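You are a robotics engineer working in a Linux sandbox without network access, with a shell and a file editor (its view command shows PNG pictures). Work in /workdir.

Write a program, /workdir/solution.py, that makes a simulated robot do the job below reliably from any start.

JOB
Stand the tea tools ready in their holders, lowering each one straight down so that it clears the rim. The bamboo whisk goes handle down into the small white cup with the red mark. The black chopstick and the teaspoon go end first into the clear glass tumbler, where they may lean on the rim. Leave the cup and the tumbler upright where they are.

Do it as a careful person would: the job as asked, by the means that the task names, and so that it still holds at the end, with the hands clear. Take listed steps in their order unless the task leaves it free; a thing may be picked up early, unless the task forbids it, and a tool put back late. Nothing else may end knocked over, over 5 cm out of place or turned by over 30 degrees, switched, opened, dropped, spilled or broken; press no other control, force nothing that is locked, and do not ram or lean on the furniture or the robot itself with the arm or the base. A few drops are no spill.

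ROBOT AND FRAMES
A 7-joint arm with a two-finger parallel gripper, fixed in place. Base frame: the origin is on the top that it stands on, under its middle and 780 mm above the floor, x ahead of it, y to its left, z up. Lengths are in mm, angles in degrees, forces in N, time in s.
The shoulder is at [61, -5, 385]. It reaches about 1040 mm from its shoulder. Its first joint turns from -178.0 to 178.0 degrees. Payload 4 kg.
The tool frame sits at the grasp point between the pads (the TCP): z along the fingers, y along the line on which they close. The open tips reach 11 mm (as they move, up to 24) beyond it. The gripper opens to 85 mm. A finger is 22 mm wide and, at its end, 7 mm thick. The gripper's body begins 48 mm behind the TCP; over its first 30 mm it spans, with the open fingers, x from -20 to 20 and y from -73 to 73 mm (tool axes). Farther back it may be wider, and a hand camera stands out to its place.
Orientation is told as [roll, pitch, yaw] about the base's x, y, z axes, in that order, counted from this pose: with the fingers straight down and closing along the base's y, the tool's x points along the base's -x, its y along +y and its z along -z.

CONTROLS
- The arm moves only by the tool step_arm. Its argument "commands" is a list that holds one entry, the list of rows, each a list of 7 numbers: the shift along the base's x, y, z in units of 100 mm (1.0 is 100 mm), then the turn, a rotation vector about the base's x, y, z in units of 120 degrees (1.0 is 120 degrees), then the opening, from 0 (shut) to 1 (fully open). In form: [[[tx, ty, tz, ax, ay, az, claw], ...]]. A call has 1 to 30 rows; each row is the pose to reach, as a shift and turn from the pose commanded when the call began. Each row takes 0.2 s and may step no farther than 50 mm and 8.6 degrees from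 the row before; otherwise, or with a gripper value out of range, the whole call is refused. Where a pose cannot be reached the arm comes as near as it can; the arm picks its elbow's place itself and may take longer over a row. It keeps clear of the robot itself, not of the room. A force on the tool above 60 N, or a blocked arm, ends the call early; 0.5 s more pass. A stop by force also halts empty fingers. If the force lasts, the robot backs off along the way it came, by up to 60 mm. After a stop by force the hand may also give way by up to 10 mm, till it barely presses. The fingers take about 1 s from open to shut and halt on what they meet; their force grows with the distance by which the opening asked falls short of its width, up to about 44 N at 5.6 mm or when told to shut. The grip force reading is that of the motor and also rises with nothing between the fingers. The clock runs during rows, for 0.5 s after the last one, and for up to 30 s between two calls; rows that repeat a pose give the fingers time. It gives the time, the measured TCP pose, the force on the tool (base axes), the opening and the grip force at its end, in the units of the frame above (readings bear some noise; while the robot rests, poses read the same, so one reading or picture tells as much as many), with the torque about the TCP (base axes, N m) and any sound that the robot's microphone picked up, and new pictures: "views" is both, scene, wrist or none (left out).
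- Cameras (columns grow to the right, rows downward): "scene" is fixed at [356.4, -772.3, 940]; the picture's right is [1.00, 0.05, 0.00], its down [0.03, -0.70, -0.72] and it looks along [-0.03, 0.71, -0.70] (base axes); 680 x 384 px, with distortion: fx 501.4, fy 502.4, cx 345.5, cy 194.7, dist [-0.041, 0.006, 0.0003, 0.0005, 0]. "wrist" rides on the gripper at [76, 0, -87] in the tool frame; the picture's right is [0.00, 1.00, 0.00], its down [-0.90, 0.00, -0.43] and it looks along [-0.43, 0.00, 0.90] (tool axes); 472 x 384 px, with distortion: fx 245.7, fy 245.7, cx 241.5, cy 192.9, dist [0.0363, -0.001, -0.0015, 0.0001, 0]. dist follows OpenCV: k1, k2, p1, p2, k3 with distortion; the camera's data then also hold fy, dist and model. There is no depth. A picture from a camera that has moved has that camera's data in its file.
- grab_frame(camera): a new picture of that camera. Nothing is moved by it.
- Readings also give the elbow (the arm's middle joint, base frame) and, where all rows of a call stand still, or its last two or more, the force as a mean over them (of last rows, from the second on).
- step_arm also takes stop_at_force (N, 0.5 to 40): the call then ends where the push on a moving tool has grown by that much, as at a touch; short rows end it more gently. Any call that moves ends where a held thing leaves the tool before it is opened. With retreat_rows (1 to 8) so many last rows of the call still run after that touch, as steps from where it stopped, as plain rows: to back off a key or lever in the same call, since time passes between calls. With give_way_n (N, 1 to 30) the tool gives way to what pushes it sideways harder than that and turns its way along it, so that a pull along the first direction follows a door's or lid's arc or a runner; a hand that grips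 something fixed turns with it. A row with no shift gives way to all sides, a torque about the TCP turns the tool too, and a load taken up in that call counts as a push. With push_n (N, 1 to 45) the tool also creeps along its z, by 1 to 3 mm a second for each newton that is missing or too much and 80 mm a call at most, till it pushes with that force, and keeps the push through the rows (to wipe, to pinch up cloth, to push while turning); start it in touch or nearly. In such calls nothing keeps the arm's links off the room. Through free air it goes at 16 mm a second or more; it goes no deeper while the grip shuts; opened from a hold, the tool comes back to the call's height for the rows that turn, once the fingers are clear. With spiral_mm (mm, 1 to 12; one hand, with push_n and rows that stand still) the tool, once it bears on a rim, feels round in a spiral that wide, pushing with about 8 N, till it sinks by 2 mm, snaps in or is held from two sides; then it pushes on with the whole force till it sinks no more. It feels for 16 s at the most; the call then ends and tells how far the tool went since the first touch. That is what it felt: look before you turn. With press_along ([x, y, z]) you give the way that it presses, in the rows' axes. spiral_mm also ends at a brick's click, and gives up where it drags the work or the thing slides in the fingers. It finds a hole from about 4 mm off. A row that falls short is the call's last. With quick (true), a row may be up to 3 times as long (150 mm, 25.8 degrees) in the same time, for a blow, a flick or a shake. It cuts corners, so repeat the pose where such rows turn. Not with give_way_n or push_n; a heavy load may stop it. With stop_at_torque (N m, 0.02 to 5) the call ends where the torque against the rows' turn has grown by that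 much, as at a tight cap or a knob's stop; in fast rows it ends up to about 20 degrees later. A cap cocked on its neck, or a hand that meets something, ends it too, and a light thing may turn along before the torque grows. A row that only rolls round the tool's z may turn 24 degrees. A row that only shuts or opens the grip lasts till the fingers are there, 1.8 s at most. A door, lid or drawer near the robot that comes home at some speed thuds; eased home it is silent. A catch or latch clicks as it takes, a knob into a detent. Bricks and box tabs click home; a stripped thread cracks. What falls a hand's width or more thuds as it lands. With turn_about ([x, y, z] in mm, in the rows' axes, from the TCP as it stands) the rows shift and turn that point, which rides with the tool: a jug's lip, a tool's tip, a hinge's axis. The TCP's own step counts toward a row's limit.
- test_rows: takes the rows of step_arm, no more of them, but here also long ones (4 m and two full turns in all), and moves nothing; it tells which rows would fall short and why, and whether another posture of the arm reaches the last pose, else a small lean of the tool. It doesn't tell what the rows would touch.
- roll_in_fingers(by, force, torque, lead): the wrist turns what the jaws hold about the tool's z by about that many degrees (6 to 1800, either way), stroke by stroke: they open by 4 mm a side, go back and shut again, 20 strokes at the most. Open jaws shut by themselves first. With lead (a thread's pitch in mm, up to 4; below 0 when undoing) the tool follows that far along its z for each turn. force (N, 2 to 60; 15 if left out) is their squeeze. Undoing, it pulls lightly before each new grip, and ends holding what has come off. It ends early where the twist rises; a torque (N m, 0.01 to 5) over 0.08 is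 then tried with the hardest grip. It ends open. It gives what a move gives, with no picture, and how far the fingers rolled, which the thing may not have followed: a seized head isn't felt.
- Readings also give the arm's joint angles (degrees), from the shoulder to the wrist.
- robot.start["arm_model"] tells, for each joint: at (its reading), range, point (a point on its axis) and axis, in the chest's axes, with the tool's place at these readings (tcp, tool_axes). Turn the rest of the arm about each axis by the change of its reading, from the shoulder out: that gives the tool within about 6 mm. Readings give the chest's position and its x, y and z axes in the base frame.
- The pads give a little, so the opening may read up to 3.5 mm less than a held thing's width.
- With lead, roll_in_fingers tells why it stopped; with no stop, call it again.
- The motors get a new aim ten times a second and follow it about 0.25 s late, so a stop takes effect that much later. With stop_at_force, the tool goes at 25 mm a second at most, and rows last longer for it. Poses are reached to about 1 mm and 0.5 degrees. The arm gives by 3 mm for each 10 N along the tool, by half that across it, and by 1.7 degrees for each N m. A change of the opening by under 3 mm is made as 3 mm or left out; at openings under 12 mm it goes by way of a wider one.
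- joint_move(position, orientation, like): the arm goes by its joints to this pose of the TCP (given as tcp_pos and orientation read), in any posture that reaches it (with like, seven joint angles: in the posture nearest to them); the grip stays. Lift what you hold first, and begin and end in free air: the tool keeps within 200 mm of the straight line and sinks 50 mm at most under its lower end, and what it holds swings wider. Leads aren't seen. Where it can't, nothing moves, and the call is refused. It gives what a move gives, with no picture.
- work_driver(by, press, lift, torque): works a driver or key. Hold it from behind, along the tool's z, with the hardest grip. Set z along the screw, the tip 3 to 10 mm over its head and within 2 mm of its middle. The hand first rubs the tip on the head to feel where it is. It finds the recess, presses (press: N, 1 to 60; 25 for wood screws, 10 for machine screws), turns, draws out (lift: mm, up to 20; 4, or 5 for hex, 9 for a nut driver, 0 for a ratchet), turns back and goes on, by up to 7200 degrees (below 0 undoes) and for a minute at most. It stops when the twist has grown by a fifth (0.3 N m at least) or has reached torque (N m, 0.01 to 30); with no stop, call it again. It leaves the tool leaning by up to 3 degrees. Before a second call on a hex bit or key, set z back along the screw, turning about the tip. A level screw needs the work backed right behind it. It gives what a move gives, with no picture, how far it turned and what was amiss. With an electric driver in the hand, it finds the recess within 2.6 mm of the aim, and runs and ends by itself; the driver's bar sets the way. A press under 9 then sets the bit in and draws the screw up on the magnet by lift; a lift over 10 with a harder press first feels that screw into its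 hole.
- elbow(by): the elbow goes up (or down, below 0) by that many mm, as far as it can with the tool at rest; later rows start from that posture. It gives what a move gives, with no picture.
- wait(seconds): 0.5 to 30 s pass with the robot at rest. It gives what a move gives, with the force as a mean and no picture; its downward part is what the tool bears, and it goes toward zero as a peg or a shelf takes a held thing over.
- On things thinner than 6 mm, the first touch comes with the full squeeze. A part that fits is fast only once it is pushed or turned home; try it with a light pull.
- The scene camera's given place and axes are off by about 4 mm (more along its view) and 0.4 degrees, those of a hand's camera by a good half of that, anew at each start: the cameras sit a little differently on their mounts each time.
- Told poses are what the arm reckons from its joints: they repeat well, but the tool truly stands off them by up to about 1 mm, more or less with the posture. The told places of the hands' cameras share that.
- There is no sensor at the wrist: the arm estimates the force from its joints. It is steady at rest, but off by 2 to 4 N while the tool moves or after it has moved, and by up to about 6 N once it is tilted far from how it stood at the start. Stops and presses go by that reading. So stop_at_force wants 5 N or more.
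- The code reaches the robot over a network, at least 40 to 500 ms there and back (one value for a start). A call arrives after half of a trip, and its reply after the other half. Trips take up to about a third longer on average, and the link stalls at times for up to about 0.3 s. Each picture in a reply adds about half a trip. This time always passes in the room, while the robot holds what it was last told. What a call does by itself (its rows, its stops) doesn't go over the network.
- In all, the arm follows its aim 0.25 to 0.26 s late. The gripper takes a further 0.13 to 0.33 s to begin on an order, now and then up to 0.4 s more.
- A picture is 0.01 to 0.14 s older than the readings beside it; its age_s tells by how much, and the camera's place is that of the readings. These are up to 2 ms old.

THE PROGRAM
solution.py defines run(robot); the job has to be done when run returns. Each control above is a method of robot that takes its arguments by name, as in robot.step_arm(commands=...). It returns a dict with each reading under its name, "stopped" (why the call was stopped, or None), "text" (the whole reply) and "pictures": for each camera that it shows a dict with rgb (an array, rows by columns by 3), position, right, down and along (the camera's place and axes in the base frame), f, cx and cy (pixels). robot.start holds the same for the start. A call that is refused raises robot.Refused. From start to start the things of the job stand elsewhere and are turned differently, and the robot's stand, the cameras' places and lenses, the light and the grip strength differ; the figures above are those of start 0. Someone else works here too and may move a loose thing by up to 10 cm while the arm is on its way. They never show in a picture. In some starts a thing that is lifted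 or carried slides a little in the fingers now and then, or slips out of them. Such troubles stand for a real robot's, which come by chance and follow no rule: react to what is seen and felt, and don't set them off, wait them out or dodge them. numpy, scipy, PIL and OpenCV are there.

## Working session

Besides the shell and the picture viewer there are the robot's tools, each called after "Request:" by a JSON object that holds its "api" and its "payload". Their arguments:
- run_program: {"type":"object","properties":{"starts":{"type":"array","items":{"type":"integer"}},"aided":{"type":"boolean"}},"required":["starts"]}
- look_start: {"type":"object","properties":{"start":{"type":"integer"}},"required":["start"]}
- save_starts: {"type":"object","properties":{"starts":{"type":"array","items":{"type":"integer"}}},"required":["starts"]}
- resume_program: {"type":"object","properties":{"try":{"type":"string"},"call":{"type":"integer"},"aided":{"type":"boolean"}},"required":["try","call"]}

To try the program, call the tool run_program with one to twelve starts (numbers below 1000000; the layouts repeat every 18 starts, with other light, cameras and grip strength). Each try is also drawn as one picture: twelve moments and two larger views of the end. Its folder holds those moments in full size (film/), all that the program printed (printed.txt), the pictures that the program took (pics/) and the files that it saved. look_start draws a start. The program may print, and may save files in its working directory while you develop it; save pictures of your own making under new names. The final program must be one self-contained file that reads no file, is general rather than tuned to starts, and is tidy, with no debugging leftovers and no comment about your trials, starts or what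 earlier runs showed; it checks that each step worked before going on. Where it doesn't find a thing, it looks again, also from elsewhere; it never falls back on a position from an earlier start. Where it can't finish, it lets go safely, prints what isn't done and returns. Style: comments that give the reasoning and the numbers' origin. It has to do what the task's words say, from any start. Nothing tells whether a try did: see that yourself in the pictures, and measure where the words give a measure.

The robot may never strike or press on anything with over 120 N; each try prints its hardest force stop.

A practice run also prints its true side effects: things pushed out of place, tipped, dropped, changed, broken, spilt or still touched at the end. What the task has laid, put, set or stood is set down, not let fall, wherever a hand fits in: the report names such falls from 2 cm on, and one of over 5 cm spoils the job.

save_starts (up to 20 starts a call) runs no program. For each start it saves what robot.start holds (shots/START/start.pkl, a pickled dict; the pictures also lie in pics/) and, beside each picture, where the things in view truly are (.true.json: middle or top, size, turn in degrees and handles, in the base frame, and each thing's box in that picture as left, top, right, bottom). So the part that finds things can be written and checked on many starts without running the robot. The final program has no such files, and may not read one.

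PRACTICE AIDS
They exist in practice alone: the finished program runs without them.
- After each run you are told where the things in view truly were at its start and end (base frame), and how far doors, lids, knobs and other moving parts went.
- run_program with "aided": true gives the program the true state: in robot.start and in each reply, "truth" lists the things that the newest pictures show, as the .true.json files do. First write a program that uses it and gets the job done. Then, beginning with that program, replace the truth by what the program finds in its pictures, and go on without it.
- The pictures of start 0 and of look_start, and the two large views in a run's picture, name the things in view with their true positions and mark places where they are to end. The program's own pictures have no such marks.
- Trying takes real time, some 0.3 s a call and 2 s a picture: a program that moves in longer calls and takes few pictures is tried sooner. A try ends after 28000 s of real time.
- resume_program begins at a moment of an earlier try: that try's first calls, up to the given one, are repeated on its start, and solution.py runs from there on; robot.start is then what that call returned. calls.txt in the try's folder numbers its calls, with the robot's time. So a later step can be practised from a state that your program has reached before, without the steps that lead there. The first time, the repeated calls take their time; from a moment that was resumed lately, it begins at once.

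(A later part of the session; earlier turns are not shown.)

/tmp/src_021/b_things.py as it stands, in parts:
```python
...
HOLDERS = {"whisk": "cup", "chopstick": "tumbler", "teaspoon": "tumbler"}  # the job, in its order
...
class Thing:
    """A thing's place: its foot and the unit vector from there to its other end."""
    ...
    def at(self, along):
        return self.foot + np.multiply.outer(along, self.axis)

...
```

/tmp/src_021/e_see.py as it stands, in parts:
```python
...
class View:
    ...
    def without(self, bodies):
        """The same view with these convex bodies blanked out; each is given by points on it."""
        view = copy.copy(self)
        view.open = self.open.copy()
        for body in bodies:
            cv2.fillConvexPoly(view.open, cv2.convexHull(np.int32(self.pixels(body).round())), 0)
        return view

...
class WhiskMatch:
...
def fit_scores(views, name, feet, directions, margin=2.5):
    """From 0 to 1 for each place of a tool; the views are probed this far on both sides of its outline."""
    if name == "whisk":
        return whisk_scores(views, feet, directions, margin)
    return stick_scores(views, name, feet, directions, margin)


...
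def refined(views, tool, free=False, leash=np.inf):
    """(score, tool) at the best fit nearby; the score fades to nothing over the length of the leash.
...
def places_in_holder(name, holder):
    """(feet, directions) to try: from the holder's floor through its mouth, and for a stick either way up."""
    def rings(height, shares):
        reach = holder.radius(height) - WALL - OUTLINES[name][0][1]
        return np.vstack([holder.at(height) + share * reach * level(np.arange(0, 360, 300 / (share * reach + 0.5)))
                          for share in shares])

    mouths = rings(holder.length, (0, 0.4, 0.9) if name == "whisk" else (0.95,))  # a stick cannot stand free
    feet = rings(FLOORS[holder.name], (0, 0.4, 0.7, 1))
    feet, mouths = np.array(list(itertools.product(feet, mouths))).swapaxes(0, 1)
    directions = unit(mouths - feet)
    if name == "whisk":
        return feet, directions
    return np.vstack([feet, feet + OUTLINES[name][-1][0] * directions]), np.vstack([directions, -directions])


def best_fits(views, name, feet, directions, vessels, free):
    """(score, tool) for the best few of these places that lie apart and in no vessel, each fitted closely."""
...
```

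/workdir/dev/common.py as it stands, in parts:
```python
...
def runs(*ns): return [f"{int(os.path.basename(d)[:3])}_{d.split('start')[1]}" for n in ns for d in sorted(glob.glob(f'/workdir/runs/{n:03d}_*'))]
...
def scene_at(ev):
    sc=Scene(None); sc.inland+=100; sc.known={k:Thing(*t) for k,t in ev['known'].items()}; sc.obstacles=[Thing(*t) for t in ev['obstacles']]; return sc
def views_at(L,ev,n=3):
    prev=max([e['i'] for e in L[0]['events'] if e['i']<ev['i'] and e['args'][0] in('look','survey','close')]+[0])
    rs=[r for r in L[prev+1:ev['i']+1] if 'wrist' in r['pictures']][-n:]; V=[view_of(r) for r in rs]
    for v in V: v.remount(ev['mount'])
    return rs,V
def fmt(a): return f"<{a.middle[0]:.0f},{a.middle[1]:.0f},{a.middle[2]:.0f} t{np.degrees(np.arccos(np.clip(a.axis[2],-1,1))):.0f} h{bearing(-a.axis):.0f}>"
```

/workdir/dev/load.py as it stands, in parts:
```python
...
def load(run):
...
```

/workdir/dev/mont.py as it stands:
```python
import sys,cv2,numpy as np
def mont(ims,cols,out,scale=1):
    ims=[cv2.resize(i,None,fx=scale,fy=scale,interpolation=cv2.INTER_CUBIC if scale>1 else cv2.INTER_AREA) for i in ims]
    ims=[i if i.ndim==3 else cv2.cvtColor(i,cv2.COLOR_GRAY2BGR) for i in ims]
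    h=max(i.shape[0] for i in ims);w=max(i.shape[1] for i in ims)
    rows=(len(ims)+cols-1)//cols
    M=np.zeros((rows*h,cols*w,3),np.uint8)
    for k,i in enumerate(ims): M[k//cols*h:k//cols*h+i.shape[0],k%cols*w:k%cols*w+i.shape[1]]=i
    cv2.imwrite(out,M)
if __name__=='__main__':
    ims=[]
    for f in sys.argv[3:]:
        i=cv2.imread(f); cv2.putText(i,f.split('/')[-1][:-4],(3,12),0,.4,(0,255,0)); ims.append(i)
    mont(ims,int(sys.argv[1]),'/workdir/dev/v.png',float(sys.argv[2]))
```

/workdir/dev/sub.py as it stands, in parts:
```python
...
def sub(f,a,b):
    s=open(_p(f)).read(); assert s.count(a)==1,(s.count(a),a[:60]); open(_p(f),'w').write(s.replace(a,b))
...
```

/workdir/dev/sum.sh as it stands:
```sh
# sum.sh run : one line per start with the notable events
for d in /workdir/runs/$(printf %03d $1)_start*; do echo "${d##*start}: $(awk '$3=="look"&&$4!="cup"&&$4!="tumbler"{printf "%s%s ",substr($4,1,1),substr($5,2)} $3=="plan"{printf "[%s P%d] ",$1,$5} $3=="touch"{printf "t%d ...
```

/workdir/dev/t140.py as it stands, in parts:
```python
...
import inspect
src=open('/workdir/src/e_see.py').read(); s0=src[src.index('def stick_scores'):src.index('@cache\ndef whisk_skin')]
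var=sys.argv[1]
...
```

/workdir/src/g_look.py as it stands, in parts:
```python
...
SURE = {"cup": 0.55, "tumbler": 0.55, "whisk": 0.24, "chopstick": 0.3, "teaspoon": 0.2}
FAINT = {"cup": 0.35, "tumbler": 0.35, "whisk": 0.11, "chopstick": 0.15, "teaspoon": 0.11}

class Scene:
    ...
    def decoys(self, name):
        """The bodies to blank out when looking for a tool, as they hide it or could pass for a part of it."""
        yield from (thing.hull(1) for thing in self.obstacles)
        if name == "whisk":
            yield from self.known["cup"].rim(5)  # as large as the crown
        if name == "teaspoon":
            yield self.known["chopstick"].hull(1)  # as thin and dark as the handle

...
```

```bash
cd /workdir/dev && cat > t160.py <<'E'
from common import *
R={}
for run in runs(*map(int,sys.argv[1:])):
    L=load(run); placed=False; k=0
    for ev in L[0]['events']:
        a=ev['args']
        if a[0]=='look' and a[1] in HOLDERS: cur=a[1]
        if a[0]=='placed' and cur=='chopstick' and run!='32_217': placed=True
        if a[0]=='look' and (a[1]=='chopstick' and (placed or run=='32_217') or a[1]=='tumbler' and not placed):
            rs,V=views_at(L,ev); sc=scene_at(ev); h=sc.known['tumbler']; V=[v.without(sc.decoys('chopstick')) for v in V]
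            f,d=places_in_holder('chopstick',h); m=abs(d[:,2])<0.9
            s0,t0=max(best_fits(V,'chopstick',f,d,[],True),key=lambda x:x[0]); s1,t1=max(best_fits(V,'chopstick',f[m],d[m],[],True),key=lambda x:x[0])
            R.setdefault(placed,[]).append((round(s1,2),round(s0,2),fmt(t1),f"{run}:{ev['i']}"))
print('true',len(R[True]),*sorted(R[True])[:8],sep='\n'); print('false',len(R[False]),*sorted(R[False])[::-1][:12],sep='\n')
E
export OMP_NUM_THREADS=1 OPENBLAS_NUM_THREADS=1; (python3 t160.py 31 32 > o1.txt 2>&1 &  python3 t160.py 26 25 > o2.txt 2>&1; wait); sed 's/np.float..//g' o1.txt o2.txt
```

```text
true
29
((0.28), (0.28), '<433,95,103 t142 h-150>', '32_193:218')
((0.39), (0.39), '<431,94,104 t37 h30>', '32_193:257')
((0.39), (0.39), '<434,93,102 t39 h32>', '31_229:273')
((0.47), (0.47), '<412,-190,102 t38 h-176>', '31_217:302')
((0.47), (0.47), '<436,90,102 t39 h33>', '32_193:138')
((0.48), (0.48), '<317,-135,102 t38 h-39>', '31_221:253')
((0.49), (0.49), '<331,-77,103 t38 h-34>', '31_216:222')
((0.49), (0.49), '<411,-189,102 t39 h-177>', '31_217:139')
false
32
((0.23), (0.13), '<419,-187,111 t150 h44>', '32_217:191')
((0.17), (0.14), '<396,-164,103 t38 h-133>', '32_217:252')
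((0.16), (0.31), '<390,-172,87 t49 h-131>', '32_217:293')
((0.15), (0.08), '<395,-234,120 t160 h-38>', '32_217:136')
((0.13), (0.2), '<398,-164,97 t138 h50>', '32_217:299')
((0.12), (0.21), '<398,-164,100 t140 h46>', '32_217:287')
((0.09), (0.11), '<381,-81,121 t161 h62>', '31_223:90')
((0.09), (0.09), '<393,-151,103 t142 h46>', '32_217:205')
((0.08), (0.19), '<397,-163,105 t144 h46>', '32_217:280')
((0.08), (0.07), '<384,-148,121 t161 h99>', '32_217:96')
((0.07), (0.13), '<443,-116,113 t151 h38>', '31_223:113')
((0.07), (0.07), '<396,-87,119 t22 h-90>', '32_218:96')
true
30
((0.37), (0.37), '<406,-152,102 t141 h2>', '26_209:133')
((0.42), (0.42), '<407,-152,102 t141 h3>', '26_209:210')
((0.47), (0.47), '<314,-129,102 t39 h-27>', '26_214:241')
((0.48), (0.48), '<437,89,102 t39 h35>', '26_193:173')
((0.5), (0.5), '<254,-248,102 t39 h-74>', '26_202:211')
((0.5), (0.5), '<363,-72,104 t37 h-32>', '26_208:410')
((0.5), (0.5), '<368,-110,102 t38 h-29>', '26_183:289')
((0.5), (0.5), '<436,90,102 t39 h35>', '26_193:133')
false
16
((0.07), (0.13), '<391,-150,112 t30 h151>', '26_186:89')
((0.07), (0.13), '<391,-134,117 t156 h-5>', '25_167:94')
((0.06), (0.15), '<262,-249,112 t29 h-111>', '26_202:85')
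((0.06), (0.11), '<418,-122,120 t161 h43>', '26_200:252')
((0.06), (0.08), '<397,-64,109 t33 h-122>', '26_208:182')
((0.05), (0.17), '<377,-168,108 t34 h57>', '26_183:117')
((0.05), (0.12), '<416,-148,118 t158 h32>', '25_149:88')
((0.05), (0.12), '<412,-145,108 t33 h180>', '26_212:90')
((0.04), (0.21), '<503,117,112 t29 h-166>', '26_193:84')
((0.04), (0.16), '<389,-24,109 t33 h-59>', '26_210:87')
((0.04), (0.08), '<440,-57,97 t42 h-127>', '26_208:148')
((0.03), (0.18), '<389,-115,99 t139 h83>', '26_209:90')
```

```bash
cd /workdir && for f in runs/0{17,18,19,20,22,25,26,31,32}_*/notes.txt; do awk -v f=$f '$3=="look"&&$4!="cup"&&$4!="tumbler"{c=$4; print "look",c,$5,$8,f} $3=="close"{print "close",c,$5,$4,f}' $f; done > /tmp/sc.txt; for k in "look chopstick" "close chopstick" "close teaspoon" "close whisk" "look whisk"; do echo "$k: $(grep "^$k" /tmp/sc.txt | sort -k3n | head -22 | awk '{split($5,a,"/"); sub("_start","_",a[2]); printf "%s(%s,%s) ",$3,$4,a[2]}')"; done; cat > dev/t161.py <<'E'
from common import *
out=[]
for run in runs(*map(int,sys.argv[1:])):
    L=load(run)
    for ev in L[0]['events']:
        a=ev['args']
        if a[0]=='look' and a[1] in HOLDERS: cur=a[1]
        if a[0]=='close' and cur!='whisk' and a[1]==45:
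            rs,V=views_at(L,ev,1); th=Thing(*ev['known'][cur]); s,f=refined(V,th,leash=150)
            sl=np.arange(-120,121,4); sc=fit_scores(V,cur,f.at(sl),np.tile(f.axis,(len(sl),1)))
            far=abs(sl)>25
            out.append((cur,round(sc[far].max()/sc[~far].max(),2),f"{run}:{ev['i']}",' '.join(f"{x*100:3.0f}" for x in sc[::5])))
for n in('chopstick','teaspoon'):
    l=sorted([o for o in out if o[0]==n],reverse=True); print(n,len(l),'median',l[len(l)//2][1])
    for o in l[:8]+l[len(l)//2:len(l)//2+3]: print(*o[1:])
E
cd dev; export OMP_NUM_THREADS=1 OPENBLAS_NUM_THREADS=1; python3 t161.py 19 20 26 31 32
```

```text
look chopstick: 0.09(t90,032_217) 0.09(t90,032_217) 0.10(t90,032_217) 0.16(t10,032_217) 0.16(t90,032_217) 0.17(t10,032_217) 0.21(t168,032_217) 0.24(t90,019_139) 0.28(t142,032_193) 0.28(t90,019_139) 0.32(t7,032_217) 0.34(t37,019_139) 0.36(t141,020_137) 0.36(t90,019_139) 0.37(t141,026_209) 0.38(t141,020_137) 0.39(t140,019_157) 0.39(t37,032_193) 0.39(t39,031_229) 0.39(t90,020_131) 0.40(t90,017_105) 0.40(t90,017_110) 
close chopstick: 0.00(45,019_124) 0.00(45,031_223) 0.29(45,020_130) 0.29(45,026_202) 0.30(100,032_220) 0.30(45,032_220) 0.33(100,017_111) 0.33(100,020_131) 0.33(45,018_112) 0.34(100,032_208) 0.34(45,020_130) 0.35(100,019_128) 0.35(100,019_129) 0.35(100,020_136) 0.35(100,022_650003) 0.35(100,031_219) 0.35(45,031_221) 0.36(100,019_124) 0.36(100,019_157) 0.36(100,026_185) 0.36(100,026_208) 0.36(45,019_157) 
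close teaspoon: 0.06(45,025_167) 0.07(45,025_149) 0.14(45,031_217) 0.14(45,031_221) 0.15(45,020_137) 0.16(100,020_131) 0.16(45,019_128) 0.16(45,020_131) 0.17(45,019_139) 0.17(45,032_217) 0.17(45,032_218) 0.18(100,018_118) 0.18(100,020_131) 0.18(100,031_217) 0.18(100,032_217) 0.18(45,018_118) 0.18(45,031_223) 0.18(45,032_208) 0.19(100,020_136) 0.19(100,025_167) 0.19(100,026_208) 0.19(100,032_208) 
close whisk: -0.00(45,026_193) -0.00(45,026_208) 0.00(45,017_110) 0.00(45,018_113) 0.00(45,020_134) 0.01(45,017_104) 0.01(45,026_183) 0.02(45,017_106) 0.02(45,020_138) 0.04(45,026_200) 0.05(100,026_200) 0.05(100,026_214) 0.05(45,019_124) 0.05(45,022_650003) 0.06(45,020_142) 0.06(45,026_206) 0.08(100,020_142) 0.09(100,020_133) 0.10(100,019_157) 0.10(100,020_131) 0.10(45,017_105) 0.11(45,018_115) 
look whisk: 0.16(t180,026_200) 0.16(t6,019_128) 0.17(t0,019_125) 0.18(t0,020_137) 0.19(t180,026_200) 0.20(t0,017_105) 0.21(t0,031_233) 0.21(t1,018_119) 0.22(t180,026_200) 0.22(t180,026_200) 0.23(t1,019_128) 0.23(t180,017_104) 0.23(t180,026_200) 0.23(t180,026_200) 0.23(t2,026_209) 0.23(t2,031_229) 0.23(t3,019_157) 0.24(t1,019_125) 0.24(t180,026_200) 0.24(t2,020_136) 0.24(t4,026_200) 0.25(t1,020_131) 
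chopstick 58 median 0.79
1.44 31_221:106  20  32  51  33  16  16  36  28  20  17  13  -1  -3
1.2 26_185:102  17  28  46  30  19  22  40  29  24  20  16   2   1
1.19 20_131:107  15  18  41  37  19  18  36  29  24  20  16   9   6
1.13 20_138:128  17  22  46  50  47  44  44  37  25  22  18  10   2
1.06 32_220:135  15  16  31  27  27  27  30  21  14   9   6  -3   3
1.06 20_130:130   8  19  36  35  33  30  34  29  18  14  14   2   2
1.05 19_124:176  14  18  37  48  45  43  47  41  28  18  14   6   1
1.01 32_220:106   6   9  19  33  35  35  37  35  27  25  18  11   9
0.79 32_193:108   5  -7  -0  16  22  30  40  22  23  31  30  17  18
0.79 31_233:102  12  15  30  34  37  42  50  42  38  35  31  24  25
0.79 31_217:105  17  22  35  29  30  38  49  40  37  35  31   5  13
teaspoon 65 median 0.39
0.88 19_139:212  -1  -6  -4  -1  -0   5  19   1  17  10   4   2  -1
0.76 26_208:250   1  -9  -2   3  13  13  19  10   3   2  -0  -1   3
0.72 32_208:150   0  -8  -1   5  13  11  18   6   1   3  -2   1   3
0.63 20_136:152  -0  -8  -3   2  12  11  19  10   4   2  -2  -3  -2
0.61 31_223:179   1  -9  -5  -3   7  18  38  23  19   8   1 -17 -14
0.59 31_221:161  -3  -6  -1   1   4   8  15  12   6   1  -1  -4  -5
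0.58 31_233:152   1 -11  -5  -1   6  17  40  21  19   6   1  -4  -4
0.55 31_222:163  -1  -8  -2   0   2  12  28   9  12   1  -4   0  -1
0.39 26_210:160   0  -9  -7  -2   1  17  43  18  10  -3 -18 -15 -15
0.39 26_209:152   0  -9  -8  -3   2  13  40  20   7   6  -1 -12  -6
0.39 20_137:159  -2  -6 -10  -7  -0   5  24  11   5   1  -6  -8  -4
```

```bash
cd /workdir && python3 - <<'E'
import sys; sys.path.insert(0,'dev')
from sub import *
sub('e_see.py','''    mouths = rings(holder.length, (0, 0.4, 0.9) if name == "whisk" else (0.95,))  # a stick cannot stand free
''','''    mouths = rings(holder.length, (0, 0.4, 0.9) if name == "whisk" else (0.95,))
''')
sub('e_see.py','''        return feet, directions
    return np.vstack([feet, feet + OUT''','''        return feet, directions
    # A stick comes to rest across the glass, 25 degrees or more aslant. Steeper lines are the glass's own sides.
    feet, directions = feet[directions[:, 2] < 0.9], directions[directions[:, 2] < 0.9]
    return np.vstack([feet, feet + OUT''')
sub('g_look.py','"whisk": 0.11, "chopstick": 0.15,','"whisk": 0.11, "chopstick": 0.2,')
E
sh dev/build.sh
```

```text
1679 solution.py
```

Request:
{"api": "run_program", "payload": {"starts": [217,224,225,227,228,230,231,235,239,247]}}

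```text
start 217: the program ran to its end; ended at 513 s after 403 calls; force stops 0; side effects: none; picture: runs/033_start217/film.png
truly, at the start (base frame, mm): bamboo whisk middle [508.0, 6.0, 54.0], turned 150.0 degrees; sake cup top [450.0, 135.0, 5.0], turned 134.0 degrees; teaspoon middle [460.0, -57.0, 7.0], turned -37.0 degrees; chopstick middle [339.0, -28.0, 4.0], turned -135.0 degrees; plastic cup middle [574.0, 175.0, 146.0], turned -135.0 degrees; plastic cup middle [574.0, 175.0, 141.0], turned -135.0 degrees; plastic cup middle [574.0, 175.0, 136.0], turned -135.0 degrees; plastic cup middle [574.0, 175.0, 131.0], turned -135.0 degrees; plastic cup middle [574.0, 175.0, 126.0], turned -135.0 degrees; plastic cup middle [574.0, 175.0, 121.0], turned -135.0 degrees; plastic cup middle [574.0, 175.0, 116.0], turned -135.0 degrees; plastic cup middle [574.0, 175.0, 111.0], turned -135.0 degrees; plastic cup middle [574.0, 175.0, 106.0], turned -135.0 degrees; plastic cup middle [574.0, 175.0, 101.0], turned -135.0 degrees; plastic cup middle [574.0, 175.0, 96.0], turned -135.0 degrees; plastic cup middle [574.0, 175.0, 92.0], turned -135.0 degrees
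truly, at the end (base frame, mm): bamboo whisk middle [450.0, 138.0, 59.0], turned 125.0 degrees; sake cup top [450.0, 135.0, 5.0], turned 134.0 degrees; teaspoon middle [374.0, -178.0, 67.0], turned -113.0 degrees; tumbler top [370.0, -190.0, 12.0], turned -141.0 degrees; chopstick middle [335.0, -168.0, 102.0], turned -31.0 degrees; tumbler middle [370.0, -190.0, 46.0], turned -141.0 degrees; plastic glove middle [196.0, -241.0, 2.0], its own corners [[163.0, -123.0, 0.0], [53.0, -215.0, 0.0], [121.0, -340.0, 16.0], [316.0, -269.0, 10.0]], 100% lying open; plastic glove middle [195.0, -252.0, 0.0], its own corners [[141.0, -126.0, 0.0], [49.0, -239.0, 0.0], [126.0, -366.0, 1.0], [329.0, -324.0, 0.0]], 100% lying open; small cup middle [450.0, 135.0, 23.0], turned 134.0 degrees; plastic cup middle [574.0, 175.0, 146.0], turned -135.0 degrees; plastic cup middle [574.0, 175.0, 141.0], turned -135.0 degrees; plastic cup middle [574.0, 175.0, 136.0], turned -135.0 degrees; plastic cup middle [574.0, 175.0, 131.0], turned -135.0 degrees; steel mixing bowl middle [578.0, -266.0, 49.0], turned -135.0 degrees; plastic cup middle [574.0, 175.0, 126.0], turned -135.0 degrees; plastic cup middle [574.0, 175.0, 121.0], turned -135.0 degrees
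truly, parts that move: kettle switch turns from 0 (shut) to 14 (open) degrees: 0 at the start, 0 to 0 on the way, 0 at the end; kettle lid turns from 0 (shut) to 82 (open) degrees: -0 at the start, -0 to -0 on the way, -0 at the end
The chopstick needs another attempt: the move ended early (stopped in row 3: the held thing left the tool; the commanded pose is now the measured one).
The teaspoon needs another attempt: it is no longer where it was.
The whisk stands in the cup.
The chopstick stands in the tumbler.
The teaspoon stands in the tumbler.

start 224: the program ran to its end; ended at 527 s after 330 calls; force stops 0; side effects: none; picture: runs/033_start224/film.png
truly, at the start (base frame, mm): bamboo whisk middle [499.0, 101.0, 54.0], turned 94.0 degrees; sake cup top [700.0, 256.0, 5.0], turned 24.0 degrees; teaspoon middle [509.0, -56.0, 7.0], turned -135.0 degrees; tumbler top [368.0, -168.0, 12.0], turned 64.0 degrees; chopstick middle [325.0, -6.0, 4.0], turned 38.0 degrees; steel mixing bowl middle [578.0, -266.0, 49.0], turned -135.0 degrees; tumbler middle [368.0, -168.0, 46.0], turned 64.0 degrees; small dish middle [633.0, -33.0, 12.0], turned -65.0 degrees; small dish middle [698.0, -96.0, 12.0], turned -135.0 degrees; plastic cup middle [574.0, 175.0, 146.0], turned -135.0 degrees; plastic cup middle [574.0, 175.0, 141.0], turned -135.0 degrees; plastic cup middle [574.0, 175.0, 136.0], turned -135.0 degrees; plastic cup middle [574.0, 175.0, 131.0], turned -135.0 degrees; plastic cup middle [574.0, 175.0, 126.0], turned -135.0 degrees; plastic cup middle [574.0, 175.0, 121.0], turned -135.0 degrees; tea bowl middle [685.0, 69.0, 30.0], turned -135.0 degrees
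truly, at the end (base frame, mm): bamboo whisk middle [703.0, 260.0, 59.0], turned 35.0 degrees; sake cup top [700.0, 256.0, 5.0], turned 24.0 degrees; teaspoon middle [374.0, -153.0, 69.0], turned -138.0 degrees; tumbler top [368.0, -168.0, 12.0], turned 64.0 degrees; chopstick middle [327.0, -155.0, 105.0], turned 154.0 degrees; tumbler middle [368.0, -168.0, 46.0], turned 64.0 degrees; steel mixing bowl middle [578.0, -266.0, 49.0], turned -135.0 degrees; plastic glove middle [196.0, -241.0, 2.0], its own corners [[163.0, -123.0, 0.0], [53.0, -215.0, 0.0], [122.0, -340.0, 16.0], [316.0, -269.0, 10.0]], 100% lying open; plastic glove middle [195.0, -252.0, 0.0], its own corners [[141.0, -126.0, 0.0], [49.0, -239.0, 0.0], [126.0, -366.0, 1.0], [329.0, -324.0, 0.0]], 100% lying open; small dish middle [633.0, -33.0, 12.0], turned -65.0 degrees; plastic glove middle [383.0, -472.0, 0.0], its own corners [[289.0, -340.0, 0.0], [223.0, -484.0, 1.0], [421.0, -616.0, 0.0], [548.0, -442.0, 0.0]], 100% lying open; plastic glove middle [390.0, -473.0, 1.0], its own corners [[354.0, -334.0, 0.0], [237.0, -448.0, 1.0], [411.0, -614.0, 6.0], [544.0, -462.0, 6.0]], 100% lying open; small dish middle [698.0, -96.0, 12.0], turned -135.0 degrees; plastic cup middle [574.0, 175.0, 146.0], turned -135.0 degrees; plastic cup middle [574.0, 175.0, 141.0], turned -135.0 degrees; plastic cup middle [574.0, 175.0, 136.0], turned -135.0 degrees
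truly, parts that move: kettle lid turns from 0 (shut) to 82 (open) degrees: -0 at the start, -0 to -0 on the way, -0 at the end; kettle switch turns from 0 (shut) to 14 (open) degrees: 0 at the start, 0 to 0 on the way, 0 at the end
The whisk stands in the cup.
The chopstick stands in the tumbler.
The teaspoon stands in the tumbler.

start 225: the program ran to its end; ended at 554 s after 342 calls; force stops 0; side effects: none; picture: runs/033_start225/film.png
truly, at the start (base frame, mm): bamboo whisk middle [491.0, 107.0, 54.0], turned -26.0 degrees; sake cup top [740.0, 213.0, 5.0], turned -145.0 degrees; teaspoon middle [502.0, -14.0, 7.0], turned -122.0 degrees; tumbler top [405.0, -120.0, 12.0], turned 149.0 degrees; chopstick middle [339.0, -28.0, 4.0], turned -135.0 degrees; plastic cup middle [574.0, 175.0, 146.0], turned -135.0 degrees; plastic cup middle [574.0, 175.0, 141.0], turned -135.0 degrees; plastic cup middle [574.0, 175.0, 136.0], turned -135.0 degrees; plastic cup middle [574.0, 175.0, 131.0], turned -135.0 degrees; plastic cup middle [574.0, 175.0, 126.0], turned -135.0 degrees; plastic cup middle [574.0, 175.0, 121.0], turned -135.0 degrees; plastic cup middle [574.0, 175.0, 116.0], turned -135.0 degrees; plastic cup middle [574.0, 175.0, 111.0], turned -135.0 degrees; plastic cup middle [574.0, 175.0, 106.0], turned -135.0 degrees; plastic cup middle [574.0, 175.0, 101.0], turned -135.0 degrees; plastic cup middle [574.0, 175.0, 96.0], turned -135.0 degrees
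truly, at the end (base frame, mm): bamboo whisk middle [742.0, 216.0, 59.0], turned -11.0 degrees; sake cup top [740.0, 213.0, 5.0], turned -145.0 degrees; teaspoon middle [404.0, -105.0, 68.0], turned -114.0 degrees; tumbler top [405.0, -120.0, 12.0], turned 149.0 degrees; chopstick middle [364.0, -113.0, 103.0], turned -19.0 degrees; tumbler middle [405.0, -119.0, 46.0], turned 149.0 degrees; steel mixing bowl middle [578.0, -266.0, 49.0], turned -135.0 degrees; small dish middle [633.0, -33.0, 12.0], turned -65.0 degrees; small dish middle [698.0, -96.0, 12.0], turned -135.0 degrees; plastic cup middle [574.0, 175.0, 146.0], turned -135.0 degrees; plastic cup middle [574.0, 175.0, 141.0], turned -135.0 degrees; plastic cup middle [574.0, 175.0, 136.0], turned -135.0 degrees; plastic cup middle [574.0, 175.0, 131.0], turned -135.0 degrees; plastic cup middle [574.0, 175.0, 126.0], turned -135.0 degrees; plastic glove middle [196.0, -241.0, 2.0], its own corners [[163.0, -123.0, 0.0], [53.0, -215.0, 0.0], [121.0, -340.0, 16.0], [316.0, -269.0, 10.0]], 100% lying open; plastic cup middle [574.0, 175.0, 121.0], turned -135.0 degrees
truly, parts that move: kettle switch turns from 0 (shut) to 14 (open) degrees: 0 at the start, 0 to 0 on the way, 0 at the end; kettle lid turns from 0 (shut) to 82 (open) degrees: -0 at the start, -0 to -0 on the way, -0 at the end
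The whisk stands in the cup.
The chopstick stands in the tumbler.
The teaspoon stands in the tumbler.

start 227: the program ran to its end; ended at 594 s after 471 calls; force stops 0; side effects: none; picture: runs/033_start227/film.png
truly, at the start (base frame, mm): bamboo whisk middle [454.0, 99.0, 54.0], turned 107.0 degrees; sake cup top [734.0, 195.0, 5.0], turned 3.0 degrees; teaspoon middle [477.0, -41.0, 7.0], turned -117.0 degrees; tumbler top [369.0, -154.0, 12.0], turned 140.0 degrees; chopstick middle [310.0, -20.0, 4.0], turned 55.0 degrees; plastic cup middle [574.0, 175.0, 146.0], turned -135.0 degrees; plastic cup middle [574.0, 175.0, 141.0], turned -135.0 degrees; plastic cup middle [574.0, 175.0, 136.0], turned -135.0 degrees; plastic cup middle [574.0, 175.0, 131.0], turned -135.0 degrees; plastic cup middle [574.0, 175.0, 126.0], turned -135.0 degrees; plastic cup middle [574.0, 175.0, 121.0], turned -135.0 degrees; plastic cup middle [574.0, 175.0, 116.0], turned -135.0 degrees; plastic cup middle [574.0, 175.0, 111.0], turned -135.0 degrees; plastic cup middle [574.0, 175.0, 106.0], turned -135.0 degrees; plastic cup middle [574.0, 175.0, 101.0], turned -135.0 degrees; plastic cup middle [574.0, 175.0, 96.0], turned -135.0 degrees
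truly, at the end (base frame, mm): bamboo whisk middle [733.0, 196.0, 59.0], turned -93.0 degrees; sake cup top [734.0, 195.0, 5.0], turned 3.0 degrees; teaspoon middle [385.0, -156.0, 66.0], turned 160.0 degrees; tumbler top [370.0, -154.0, 12.0], turned 140.0 degrees; chopstick middle [329.0, -163.0, 105.0], turned -177.0 degrees; tumbler middle [370.0, -154.0, 46.0], turned 140.0 degrees; steel mixing bowl middle [578.0, -266.0, 49.0], turned -135.0 degrees; plastic glove middle [196.0, -241.0, 2.0], its own corners [[163.0, -123.0, 0.0], [53.0, -215.0, 0.0], [122.0, -340.0, 16.0], [316.0, -269.0, 10.0]], 100% lying open; plastic glove middle [195.0, -252.0, 0.0], its own corners [[141.0, -126.0, 0.0], [49.0, -239.0, 0.0], [126.0, -366.0, 1.0], [329.0, -324.0, 0.0]], 100% lying open; small dish middle [633.0, -33.0, 12.0], turned -65.0 degrees; small dish middle [698.0, -96.0, 12.0], turned -135.0 degrees; plastic glove middle [383.0, -472.0, 0.0], its own corners [[289.0, -340.0, 0.0], [223.0, -484.0, 1.0], [421.0, -616.0, 0.0], [548.0, -442.0, 0.0]], 100% lying open; plastic glove middle [390.0, -473.0, 1.0], its own corners [[354.0, -334.0, 0.0], [237.0, -448.0, 1.0], [411.0, -614.0, 6.0], [544.0, -462.0, 6.0]], 100% lying open; plastic cup middle [574.0, 175.0, 146.0], turned -135.0 degrees; plastic cup middle [574.0, 175.0, 141.0], turned -135.0 degrees; plastic cup middle [574.0, 175.0, 136.0], turned -135.0 degrees
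truly, parts that move: kettle lid turns from 0 (shut) to 82 (open) degrees: -0 at the start, -0 to -0 on the way, -0 at the end; kettle switch turns from 0 (shut) to 14 (open) degrees: 0 at the start, 0 to 0 on the way, 0 at the end
The whisk needs another attempt: it is no longer where it was.
The teaspoon needs another attempt: the move ended early (stopped in row 3: the held thing left the tool; the commanded pose is now the measured one).
The teaspoon needs another attempt: the move ended early (stopped in row 6: the held thing left the tool; the commanded pose is now the measured one).
The whisk stands in the cup.
The chopstick stands in the tumbler.
The teaspoon stands in the tumbler.

start 228: the program ran to its end; ended at 407 s after 340 calls; force stops 0; side effects: none; picture: runs/033_start228/film.png
truly, at the start (base frame, mm): bamboo whisk middle [518.0, 35.0, 54.0], turned 128.0 degrees; sake cup top [670.0, 247.0, 5.0], turned 121.0 degrees; teaspoon middle [473.0, -108.0, 7.0], turned -122.0 degrees; chopstick middle [320.0, 5.0, 4.0], turned -132.0 degrees; plastic cup middle [574.0, 175.0, 146.0], turned -135.0 degrees; plastic cup middle [574.0, 175.0, 141.0], turned -135.0 degrees; plastic cup middle [574.0, 175.0, 136.0], turned -135.0 degrees; plastic cup middle [574.0, 175.0, 131.0], turned -135.0 degrees; plastic cup middle [574.0, 175.0, 126.0], turned -135.0 degrees; plastic cup middle [574.0, 175.0, 121.0], turned -135.0 degrees; plastic cup middle [574.0, 175.0, 116.0], turned -135.0 degrees; plastic cup middle [574.0, 175.0, 111.0], turned -135.0 degrees; plastic cup middle [574.0, 175.0, 106.0], turned -135.0 degrees; plastic cup middle [574.0, 175.0, 101.0], turned -135.0 degrees; plastic cup middle [574.0, 175.0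, 96.0], turned -135.0 degrees; plastic cup middle [574.0, 175.0, 92.0], turned -135.0 degrees
truly, at the end (base frame, mm): bamboo whisk middle [670.0, 252.0, 59.0], turned 130.0 degrees; sake cup top [670.0, 247.0, 5.0], turned 121.0 degrees; teaspoon middle [408.0, -3.0, 80.0], turned -93.0 degrees; chopstick middle [365.0, -40.0, 102.0], turned 2.0 degrees; tumbler middle [407.0, -36.0, 46.0], turned -177.0 degrees; plastic cup middle [574.0, 175.0, 146.0], turned -135.0 degrees; plastic cup middle [574.0, 175.0, 141.0], turned -135.0 degrees; plastic cup middle [574.0, 175.0, 136.0], turned -135.0 degrees; plastic cup middle [574.0, 175.0, 131.0], turned -135.0 degrees; plastic cup middle [574.0, 175.0, 126.0], turned -135.0 degrees; plastic cup middle [574.0, 175.0, 121.0], turned -135.0 degrees; plastic cup middle [574.0, 175.0, 116.0], turned -135.0 degrees; plastic cup middle [574.0, 175.0, 111.0], turned -135.0 degrees; plastic cup middle [574.0, 175.0, 106.0], turned -135.0 degrees; plastic cup middle [574.0, 175.0, 101.0], turned -135.0 degrees; plastic cup middle [574.0, 175.0, 96.0], turned -135.0 degrees
truly, parts that move: kettle switch turns from 0 (shut) to 14 (open) degrees: 0 at the start, 0 to 0 on the way, 0 at the end; kettle lid turns from 0 (shut) to 82 (open) degrees: -0 at the start, -0 to -0 on the way, -0 at the end
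The whisk stands in the cup.
The chopstick stands in the tumbler.
The teaspoon stands in the tumbler.

start 230: the program ran to its end; ended at 475 s after 342 calls; force stops 0; side effects: none; picture: runs/033_start230/film.png
truly, at the start (base frame, mm): bamboo whisk middle [499.0, 81.0, 54.0], turned -126.0 degrees; sake cup top [672.0, 269.0, 5.0], turned 163.0 degrees; teaspoon middle [474.0, -23.0, 7.0], turned -66.0 degrees; tumbler top [390.0, -153.0, 12.0], turned -132.0 degrees; chopstick middle [339.0, -28.0, 4.0], turned -135.0 degrees; steel mixing bowl middle [578.0, -266.0, 49.0], turned -135.0 degrees; tumbler middle [390.0, -153.0, 46.0], turned -132.0 degrees; plastic glove middle [390.0, -473.0, 1.0], its own corners [[354.0, -334.0, 0.0], [237.0, -448.0, 1.0], [411.0, -614.0, 6.0], [544.0, -462.0, 6.0]], 100% lying open; plastic glove middle [383.0, -472.0, 0.0], its own corners [[289.0, -340.0, 0.0], [223.0, -484.0, 1.0], [421.0, -616.0, 0.0], [548.0, -442.0, 0.0]], 100% lying open; plastic glove middle [196.0, -241.0, 2.0], its own corners [[163.0, -123.0, 0.0], [53.0, -215.0, 0.0], [122.0, -340.0, 16.0], [316.0, -269.0, 10.0]], 100% lying open; plastic glove middle [195.0, -252.0, 0.0], its own corners [[141.0, -126.0, 0.0], [49.0, -239.0, 0.0], [126.0, -366.0, 1.0], [329.0, -324.0, 0.0]], 100% lying open; small dish middle [698.0, -96.0, 12.0], turned -135.0 degrees; small dish middle [633.0, -33.0, 12.0], turned -65.0 degrees
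truly, at the end (base frame, mm): bamboo whisk middle [671.0, 270.0, 59.0], turned -126.0 degrees; sake cup top [672.0, 269.0, 5.0], turned 163.0 degrees; teaspoon middle [407.0, -125.0, 80.0], turned -130.0 degrees; tumbler top [390.0, -153.0, 12.0], turned -132.0 degrees; chopstick middle [354.0, -132.0, 102.0], turned -31.0 degrees; tumbler middle [390.0, -153.0, 46.0], turned -132.0 degrees; plastic glove middle [196.0, -241.0, 2.0], its own corners [[163.0, -123.0, 0.0], [53.0, -215.0, 0.0], [122.0, -340.0, 16.0], [316.0, -269.0, 10.0]], 100% lying open; plastic glove middle [195.0, -252.0, 0.0], its own corners [[141.0, -126.0, 0.0], [49.0, -239.0, 0.0], [126.0, -366.0, 1.0], [329.0, -324.0, 0.0]], 100% lying open; steel mixing bowl middle [578.0, -266.0, 49.0], turned -135.0 degrees; plastic glove middle [383.0, -472.0, 0.0], its own corners [[289.0, -340.0, 0.0], [223.0, -484.0, 1.0], [421.0, -616.0, 0.0], [548.0, -442.0, 0.0]], 100% lying open; plastic glove middle [390.0, -473.0, 1.0], its own corners [[354.0, -334.0, 0.0], [237.0, -448.0, 1.0], [411.0, -614.0, 6.0], [544.0, -462.0, 6.0]], 100% lying open
truly, parts that move: kettle lid turns from 0 (shut) to 82 (open) degrees: -0 at the start, -0 to -0 on the way, -0 at the end; kettle switch turns from 0 (shut) to 14 (open) degrees: 0 at the start, 0 to 0 on the way, 0 at the end
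The whisk stands in the cup.
The chopstick stands in the tumbler.
The teaspoon stands in the tumbler.

start 231: the program ran to its end; ended at 465 s after 346 calls; force stops 0; side effects: none; picture: runs/033_start231/film.png
truly, at the start (base frame, mm): bamboo whisk middle [441.0, -27.0, 54.0], turned 1.0 degrees; sake cup top [692.0, 253.0, 5.0], turned -119.0 degrees; teaspoon middle [509.0, -56.0, 7.0], turned -135.0 degrees; chopstick middle [339.0, -28.0, 4.0], turned -135.0 degrees; steel mixing bowl middle [578.0, -266.0, 49.0], turned -135.0 degrees; tumbler middle [362.0, -105.0, 46.0], turned -107.0 degrees; small dish middle [633.0, -33.0, 12.0], turned -65.0 degrees; small dish middle [698.0, -96.0, 12.0], turned -135.0 degrees; plastic cup middle [574.0, 175.0, 146.0], turned -135.0 degrees; plastic cup middle [574.0, 175.0, 141.0], turned -135.0 degrees; plastic cup middle [574.0, 175.0, 136.0], turned -135.0 degrees; tea bowl middle [685.0, 69.0, 30.0], turned -135.0 degrees; plastic cup middle [574.0, 175.0, 131.0], turned -135.0 degrees; plastic cup middle [574.0, 175.0, 126.0], turned -135.0 degrees; plastic cup middle [574.0, 175.0, 121.0], turned -135.0 degrees; plastic cup middle [574.0, 175.0, 116.0], turned -135.0 degrees
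truly, at the end (base frame, mm): bamboo whisk middle [692.0, 253.0, 59.0], turned 1.0 degrees; sake cup top [692.0, 253.0, 5.0], turned -119.0 degrees; teaspoon middle [378.0, -77.0, 79.0], turned -125.0 degrees; tumbler top [362.0, -105.0, 12.0], turned -107.0 degrees; chopstick middle [325.0, -86.0, 102.0], turned -30.0 degrees; tumbler middle [362.0, -105.0, 46.0], turned -107.0 degrees; steel mixing bowl middle [578.0, -266.0, 49.0], turned -135.0 degrees; plastic glove middle [196.0, -241.0, 2.0], its own corners [[163.0, -123.0, 0.0], [53.0, -215.0, 0.0], [122.0, -340.0, 16.0], [316.0, -269.0, 10.0]], 100% lying open; plastic glove middle [195.0, -252.0, 0.0], its own corners [[141.0, -126.0, 0.0], [49.0, -239.0, 0.0], [126.0, -366.0, 1.0], [329.0, -324.0, 0.0]], 100% lying open; plastic glove middle [383.0, -472.0, 0.0], its own corners [[289.0, -340.0, 0.0], [223.0, -484.0, 1.0], [421.0, -616.0, 0.0], [548.0, -442.0, 0.0]], 100% lying open; plastic glove middle [390.0, -473.0, 1.0], its own corners [[354.0, -334.0, 0.0], [237.0, -448.0, 1.0], [411.0, -614.0, 6.0], [544.0, -462.0, 6.0]], 100% lying open; small dish middle [633.0, -33.0, 12.0], turned -65.0 degrees; small dish middle [698.0, -96.0, 12.0], turned -135.0 degrees; plastic cup middle [574.0, 175.0, 146.0], turned -135.0 degrees; plastic cup middle [574.0, 175.0, 141.0], turned -135.0 degrees; plastic cup middle [574.0, 175.0, 136.0], turned -135.0 degrees
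truly, parts that move: kettle lid turns from 0 (shut) to 82 (open) degrees: -0 at the start, -0 to -0 on the way, -0 at the end
The whisk stands in the cup.
The chopstick stands in the tumbler.
The teaspoon stands in the tumbler.

start 235: the program ran to its end; ended at 453 s after 335 calls; force stops 0; side effects: none; picture: runs/033_start235/film.png
truly, at the start (base frame, mm): bamboo whisk middle [508.0, 6.0, 54.0], turned 150.0 degrees; sake cup top [450.0, 135.0, 5.0], turned 134.0 degrees; teaspoon middle [460.0, -57.0, 7.0], turned -37.0 degrees; chopstick middle [339.0, -28.0, 4.0], turned -135.0 degrees; plastic cup middle [574.0, 175.0, 146.0], turned -135.0 degrees; plastic cup middle [574.0, 175.0, 141.0], turned -135.0 degrees; plastic cup middle [574.0, 175.0, 136.0], turned -135.0 degrees; plastic cup middle [574.0, 175.0, 131.0], turned -135.0 degrees; plastic cup middle [574.0, 175.0, 126.0], turned -135.0 degrees; plastic cup middle [574.0, 175.0, 121.0], turned -135.0 degrees; plastic cup middle [574.0, 175.0, 116.0], turned -135.0 degrees; plastic cup middle [574.0, 175.0, 111.0], turned -135.0 degrees; plastic cup middle [574.0, 175.0, 106.0], turned -135.0 degrees; plastic cup middle [574.0, 175.0, 101.0], turned -135.0 degrees; small cup middle [450.0, 135.0, 23.0], turned 134.0 degrees; plastic cup middle [574.0, 175.0, 96.0], turned -135.0 degrees
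truly, at the end (base frame, mm): bamboo whisk middle [450.0, 135.0, 59.0], turned 125.0 degrees; sake cup top [450.0, 135.0, 5.0], turned 134.0 degrees; teaspoon middle [370.0, -203.0, 67.0], turned 92.0 degrees; tumbler top [370.0, -190.0, 12.0], turned -141.0 degrees; chopstick middle [410.0, -196.0, 103.0], turned -179.0 degrees; tumbler middle [370.0, -190.0, 46.0], turned -141.0 degrees; steel mixing bowl middle [578.0, -266.0, 49.0], turned -135.0 degrees; small dish middle [633.0, -33.0, 12.0], turned -65.0 degrees; plastic cup middle [574.0, 175.0, 146.0], turned -135.0 degrees; plastic cup middle [574.0, 175.0, 141.0], turned -135.0 degrees; plastic cup middle [574.0, 175.0, 136.0], turned -135.0 degrees; plastic cup middle [574.0, 175.0, 131.0], turned -135.0 degrees; plastic cup middle [574.0, 175.0, 126.0], turned -135.0 degrees; plastic cup middle [574.0, 175.0, 121.0], turned -135.0 degrees; plastic cup middle [574.0, 175.0, 116.0], turned -135.0 degrees; plastic cup middle [574.0, 175.0, 111.0], turned -135.0 degrees
truly, parts that move: kettle switch turns from 0 (shut) to 14 (open) degrees: 0 at the start, 0 to 0 on the way, 0 at the end; kettle lid turns from 0 (shut) to 82 (open) degrees: -0 at the start, -0 to -0 on the way, -0 at the end
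The whisk stands in the cup.
The chopstick stands in the tumbler.
The teaspoon stands in the tumbler.

start 239: the program ran to its end; ended at 476 s after 378 calls; force stops 0; side effects: none; picture: runs/033_start239/film.png
truly, at the start (base frame, mm): bamboo whisk middle [477.0, 96.0, 54.0], turned -159.0 degrees; sake cup top [721.0, 217.0, 5.0], turned -90.0 degrees; teaspoon middle [426.0, -112.0, 7.0], turned -45.0 degrees; chopstick middle [342.0, -58.0, 4.0], turned -135.0 degrees; tumbler middle [355.0, -155.0, 46.0], turned 126.0 degrees; plastic glove middle [383.0, -472.0, 0.0], its own corners [[289.0, -340.0, 0.0], [223.0, -484.0, 1.0], [421.0, -616.0, 0.0], [548.0, -442.0, 0.0]], 100% lying open; plastic glove middle [390.0, -473.0, 1.0], its own corners [[354.0, -334.0, 0.0], [237.0, -448.0, 1.0], [411.0, -614.0, 6.0], [544.0, -462.0, 6.0]], 100% lying open; steel mixing bowl middle [578.0, -266.0, 49.0], turned -135.0 degrees; plastic glove middle [195.0, -252.0, 0.0], its own corners [[141.0, -126.0, 0.0], [49.0, -239.0, 0.0], [126.0, -366.0, 1.0], [329.0, -324.0, 0.0]], 100% lying open; plastic glove middle [196.0, -241.0, 2.0], its own corners [[163.0, -123.0, 0.0], [53.0, -215.0, 0.0], [122.0, -340.0, 16.0], [316.0, -269.0, 10.0]], 100% lying open; kettle lid middle [173.0, -676.0, 215.0], turned to -0.0 degrees (shut 0.0, open 82.0); kettle middle [153.0, -695.0, 114.0], turned -135.0 degrees
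truly, at the end (base frame, mm): bamboo whisk middle [724.0, 215.0, 59.0], turned -160.0 degrees; sake cup top [721.0, 217.0, 5.0], turned -90.0 degrees; teaspoon middle [360.0, -144.0, 67.0], turned -116.0 degrees; tumbler top [355.0, -155.0, 12.0], turned 126.0 degrees; chopstick middle [319.0, -134.0, 102.0], turned -28.0 degrees; tumbler middle [355.0, -155.0, 46.0], turned 126.0 degrees; plastic glove middle [196.0, -241.0, 2.0], its own corners [[163.0, -123.0, 0.0], [53.0, -215.0, 0.0], [122.0, -340.0, 16.0], [316.0, -269.0, 10.0]], 100% lying open; plastic glove middle [195.0, -252.0, 0.0], its own corners [[141.0, -126.0, 0.0], [49.0, -239.0, 0.0], [126.0, -366.0, 1.0], [329.0, -324.0, 0.0]], 100% lying open; plastic glove middle [383.0, -472.0, 0.0], its own corners [[289.0, -340.0, 0.0], [223.0, -484.0, 1.0], [421.0, -616.0, 0.0], [548.0, -442.0, 0.0]], 100% lying open; plastic glove middle [390.0, -473.0, 1.0], its own corners [[354.0, -334.0, 0.0], [237.0, -448.0, 1.0], [411.0, -614.0, 6.0], [544.0, -462.0, 6.0]], 100% lying open; steel mixing bowl middle [578.0, -266.0, 49.0], turned -135.0 degrees; kettle lid middle [173.0, -676.0, 215.0], turned to -0.0 degrees (shut 0.0, open 82.0)
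truly, parts that move: kettle lid turns from 0 (shut) to 82 (open) degrees: -0 at the start, -0 to -0 on the way, -0 at the end; kettle switch turns from 0 (shut) to 14 (open) degrees: 0 at the start, 0 to 0 on the way, 0 at the end
The whisk stands in the cup.
The chopstick stands in the tumbler.
The teaspoon stands in the tumbler.

start 247: the program ran to its end; ended at 485 s after 387 calls; force stops 0; side effects: none; picture: runs/033_start247/film.png
truly, at the start (base frame, mm): bamboo whisk middle [673.0, 214.0, 54.0], turned 53.0 degrees; sake cup top [746.0, 419.0, 5.0], turned -32.0 degrees; teaspoon middle [583.0, 185.0, 7.0], turned 155.0 degrees; tumbler top [469.0, 109.0, 12.0], turned -7.0 degrees; chopstick middle [424.0, 33.0, 4.0], turned -45.0 degrees; tumbler middle [470.0, 109.0, 46.0], turned -7.0 degrees; plastic cup middle [715.0, 317.0, 146.0], turned -135.0 degrees; plastic cup middle [715.0, 317.0, 141.0], turned -135.0 degrees; plastic cup middle [715.0, 317.0, 136.0], turned -135.0 degrees; plastic cup middle [715.0, 317.0, 131.0], turned -135.0 degrees; plastic cup middle [715.0, 317.0, 126.0], turned -135.0 degrees; plastic cup middle [715.0, 317.0, 121.0], turned -135.0 degrees; plastic cup middle [715.0, 317.0, 116.0], turned -135.0 degrees; plastic cup middle [715.0, 317.0, 111.0], turned -135.0 degrees; plastic cup middle [715.0, 317.0, 106.0], turned -135.0 degrees; plastic cup middle [715.0, 317.0, 101.0], turned -135.0 degrees
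truly, at the end (base frame, mm): bamboo whisk middle [751.0, 422.0, 59.0], turned -17.0 degrees; sake cup top [746.0, 419.0, 5.0], turned -32.0 degrees; teaspoon middle [482.0, 103.0, 68.0], turned 137.0 degrees; tumbler top [470.0, 109.0, 12.0], turned -7.0 degrees; chopstick middle [436.0, 82.0, 104.0], turned -145.0 degrees; tumbler middle [470.0, 109.0, 46.0], turned -7.0 degrees; plastic cup middle [715.0, 317.0, 146.0], turned -135.0 degrees; plastic cup middle [715.0, 317.0, 141.0], turned -135.0 degrees; plastic cup middle [715.0, 317.0, 136.0], turned -135.0 degrees; plastic cup middle [715.0, 317.0, 131.0], turned -135.0 degrees; plastic cup middle [715.0, 317.0, 126.0], turned -135.0 degrees; plastic cup middle [715.0, 317.0, 121.0], turned -135.0 degrees; plastic cup middle [715.0, 317.0, 116.0], turned -135.0 degrees; plastic cup middle [715.0, 317.0, 111.0], turned -135.0 degrees; plastic cup middle [715.0, 317.0, 106.0], turned -135.0 degrees; plastic cup middle [715.0, 317.0, 101.0], turned -135.0 degrees
truly, parts that move: kettle lid turns from 0 (shut) to 82 (open) degrees: -0 at the start, -0 to -0 on the way, -0 at the end; kettle switch turns from 0 (shut) to 14 (open) degrees: 0 at the start, 0 to 0 on the way, 0 at the end; kitchen scale tare button slides from 0 (shut) to 2 (open) mm: -0 at the start, -0 to -0 on the way, -0 at the end
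The chopstick needs another attempt: there is nothing to set it on.
The whisk stands in the cup.
The chopstick stands in the tumbler.
The teaspoon stands in the tumbler.
```

```bash
cd /workdir && sh dev/sum.sh 33; grep -n -B9 -A12 SETBACK runs/033_start247/notes.txt | cut -c1-170; grep -B4 -A4 "no longer" runs/033_start217/notes.txt | cut -c1-170
```

```text
217: S w.47 [49 P0] Ht2 t0 w.36 c.48 [98 P3] t0 !110:move_ended_early_(stopped_in c.47 [129 P2] t0 t0 c.57 t.39 [176 P11] !182:is_no_longer_where_it t.42 [199 P11] t0 t0 t.06 w.52 c.55 t.06 
224: S w.39 [50 P7] Ht1 t1 w.34 c.48 [98 P4] t0 t-2 c.54 t.43 [150 P8] t0 t0 t.07 w.37 c.51 t.08 
225: S w.43 [49 P4] Ht2 t0 w.52 c.50 [101 P2] t0 t3 c.59 t.41 [153 P7] t0 t0 t.12 t.11 w.54 c.54 t.11 
227: S w.35 [46 P4] !52:is_no_longer_where_it w.66 w.02 [79 P11] Ht1 t0 w.29 c.50 [132 P4] t0 t0 c.55 t.40 [191 P7] t0 !202:move_ended_early_(stopped_in t.31 [219 P11] t0 !231:move_ended_early_(stopped_in t.35 [250 P14] t0 t0 t.08 w.31 c.47 t.08 
228: S w.57 [48 P2] Ht3 t0 w.41 c.54 [95 P4] t0 t0 c.60 t.37 [153 P8] t0 t-2 t.03 w.38 c.60 t.10 
230: S w.39 [51 P4] Ht2 t0 w.41 c.45 [100 P3] t0 t3 c.59 t.39 [154 P6] t0 t1 t.09 w.37 c.58 t.09 
231: S w.42 [47 P2] Ht2 t0 w.47 c.59 [95 P3] t0 t-2 c.62 t.37 [150 P8] t0 t-1 t.12 t.11 w.47 c.55 t.10 
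235: S w.54 [51 P0] Ht3 t0 w.33 c.49 [100 P3] t0 t3 c.42 t.40 [156 P14] t0 t-2 t.08 w.38 c.44 t.04 
239: S w.38 [49 P3] Ht3 t-1 w.36 c.49 [95 P5] t0 t5 c.56 t.33 [151 P0] t-1 t.40 [183 P11] t0 t2 t.05 w.41 c.47 t.06 
247: S w.28 [47 P22] Ht4 t0 w.34 c.55 [97 P3] t0 !113:is_nothing_to_set_it t0 c.55 [136 P3] t0 t0 c.43 t.35 [187 P18] t0 t1 t.09 w.29 c.44 t.09 
14-82 t152 look whisk 0.34 <whisk 751,423,59 t2 h146>
15-90 t167 look tumbler 1.04 <tumbl 472,108,46 t0 h-180>
16-97 t179 look chopstick 0.55 <chops 424,35,3 t90 h-45>
17-97 t179 plan cost 3.5 flip 1 along 134 hand [135.  30.  -0.] to [456. 136. 159. 120. -60.  -0.] final [  0. -35.]
18-101 t190 close 100 0.41 [0.5 0.5 0. ] 0.59 1.00
19-103 t191 close 45 0.24 [3.5 3.6 0. ] -7.64 1.00
20-105 t197 touch 0.42 | w 22.4 F -1.1
21-107 t199 grip 5.27 | w 5.6 F -0.6
22-110 t207 above | w 5.6 F 0.3
23:113 t216 SETBACK there is nothing to set it on
24-119 t238 touch -0.30 | w 5.6 F 0.3
25-121 t241 open | w 22.0 F -0.4
26-130 t255 look tumbler 0.98 <tumbl 472,108,46 t0 h-180>
27-136 t263 look chopstick 0.55 <chops 476,-7,3 t90 h-45>
28-136 t263 plan cost 3.6 flip 1 along 134 hand [135.  20.   0.] to [464. 139. 154. 105. -70.  -0.] final [ 12. -33.]
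29-140 t273 close 100 0.42 [0.2 0.2 0. ] 1.10 1.00
30-142 t275 close 45 0.44 [0.1 0.1 0. ] 3.92 1.00
31-144 t280 touch 0.69 | w 22.0 F 1.1
32-146 t283 grip 5.27 | w 4.4 F 0.3
33-149 t290 above | w 4.4 F -0.8
34-152 t299 touch 0.61 | w 4.4 F -0.6
35-154 t303 placed | w 4.4 F 1.4
176 t333 look teaspoon 0.39 <teasp 460,-56,6 t90 h-37>
176 t333 plan cost 11.1 flip 0 along 98 hand [-37.  10.  -0.] to [ 356. -217.  113. -120.  -80.   -0.] final [0. 0.]
180 t344 close 100 0.20 [0.3 0.4 0. ] -2.32 1.00
182 t346 close 45 -0.00 [3.9 4.1 0. ] -31.79 0.99
182 t346 SETBACK it is no longer where it was
182 t346 open | w 23.7 F -0.1
192 t362 look tumbler 0.75 <tumbl 370,-192,46 t0 h-180>
199 t371 look teaspoon 0.42 <teasp 513,-26,6 t90 h-25>
199 t371 plan cost 11.7 flip 0 along 98 hand [155. -20.  -0.] to [ 355. -217.  117.   60.   70.   -0.] final [0. 0.]
```

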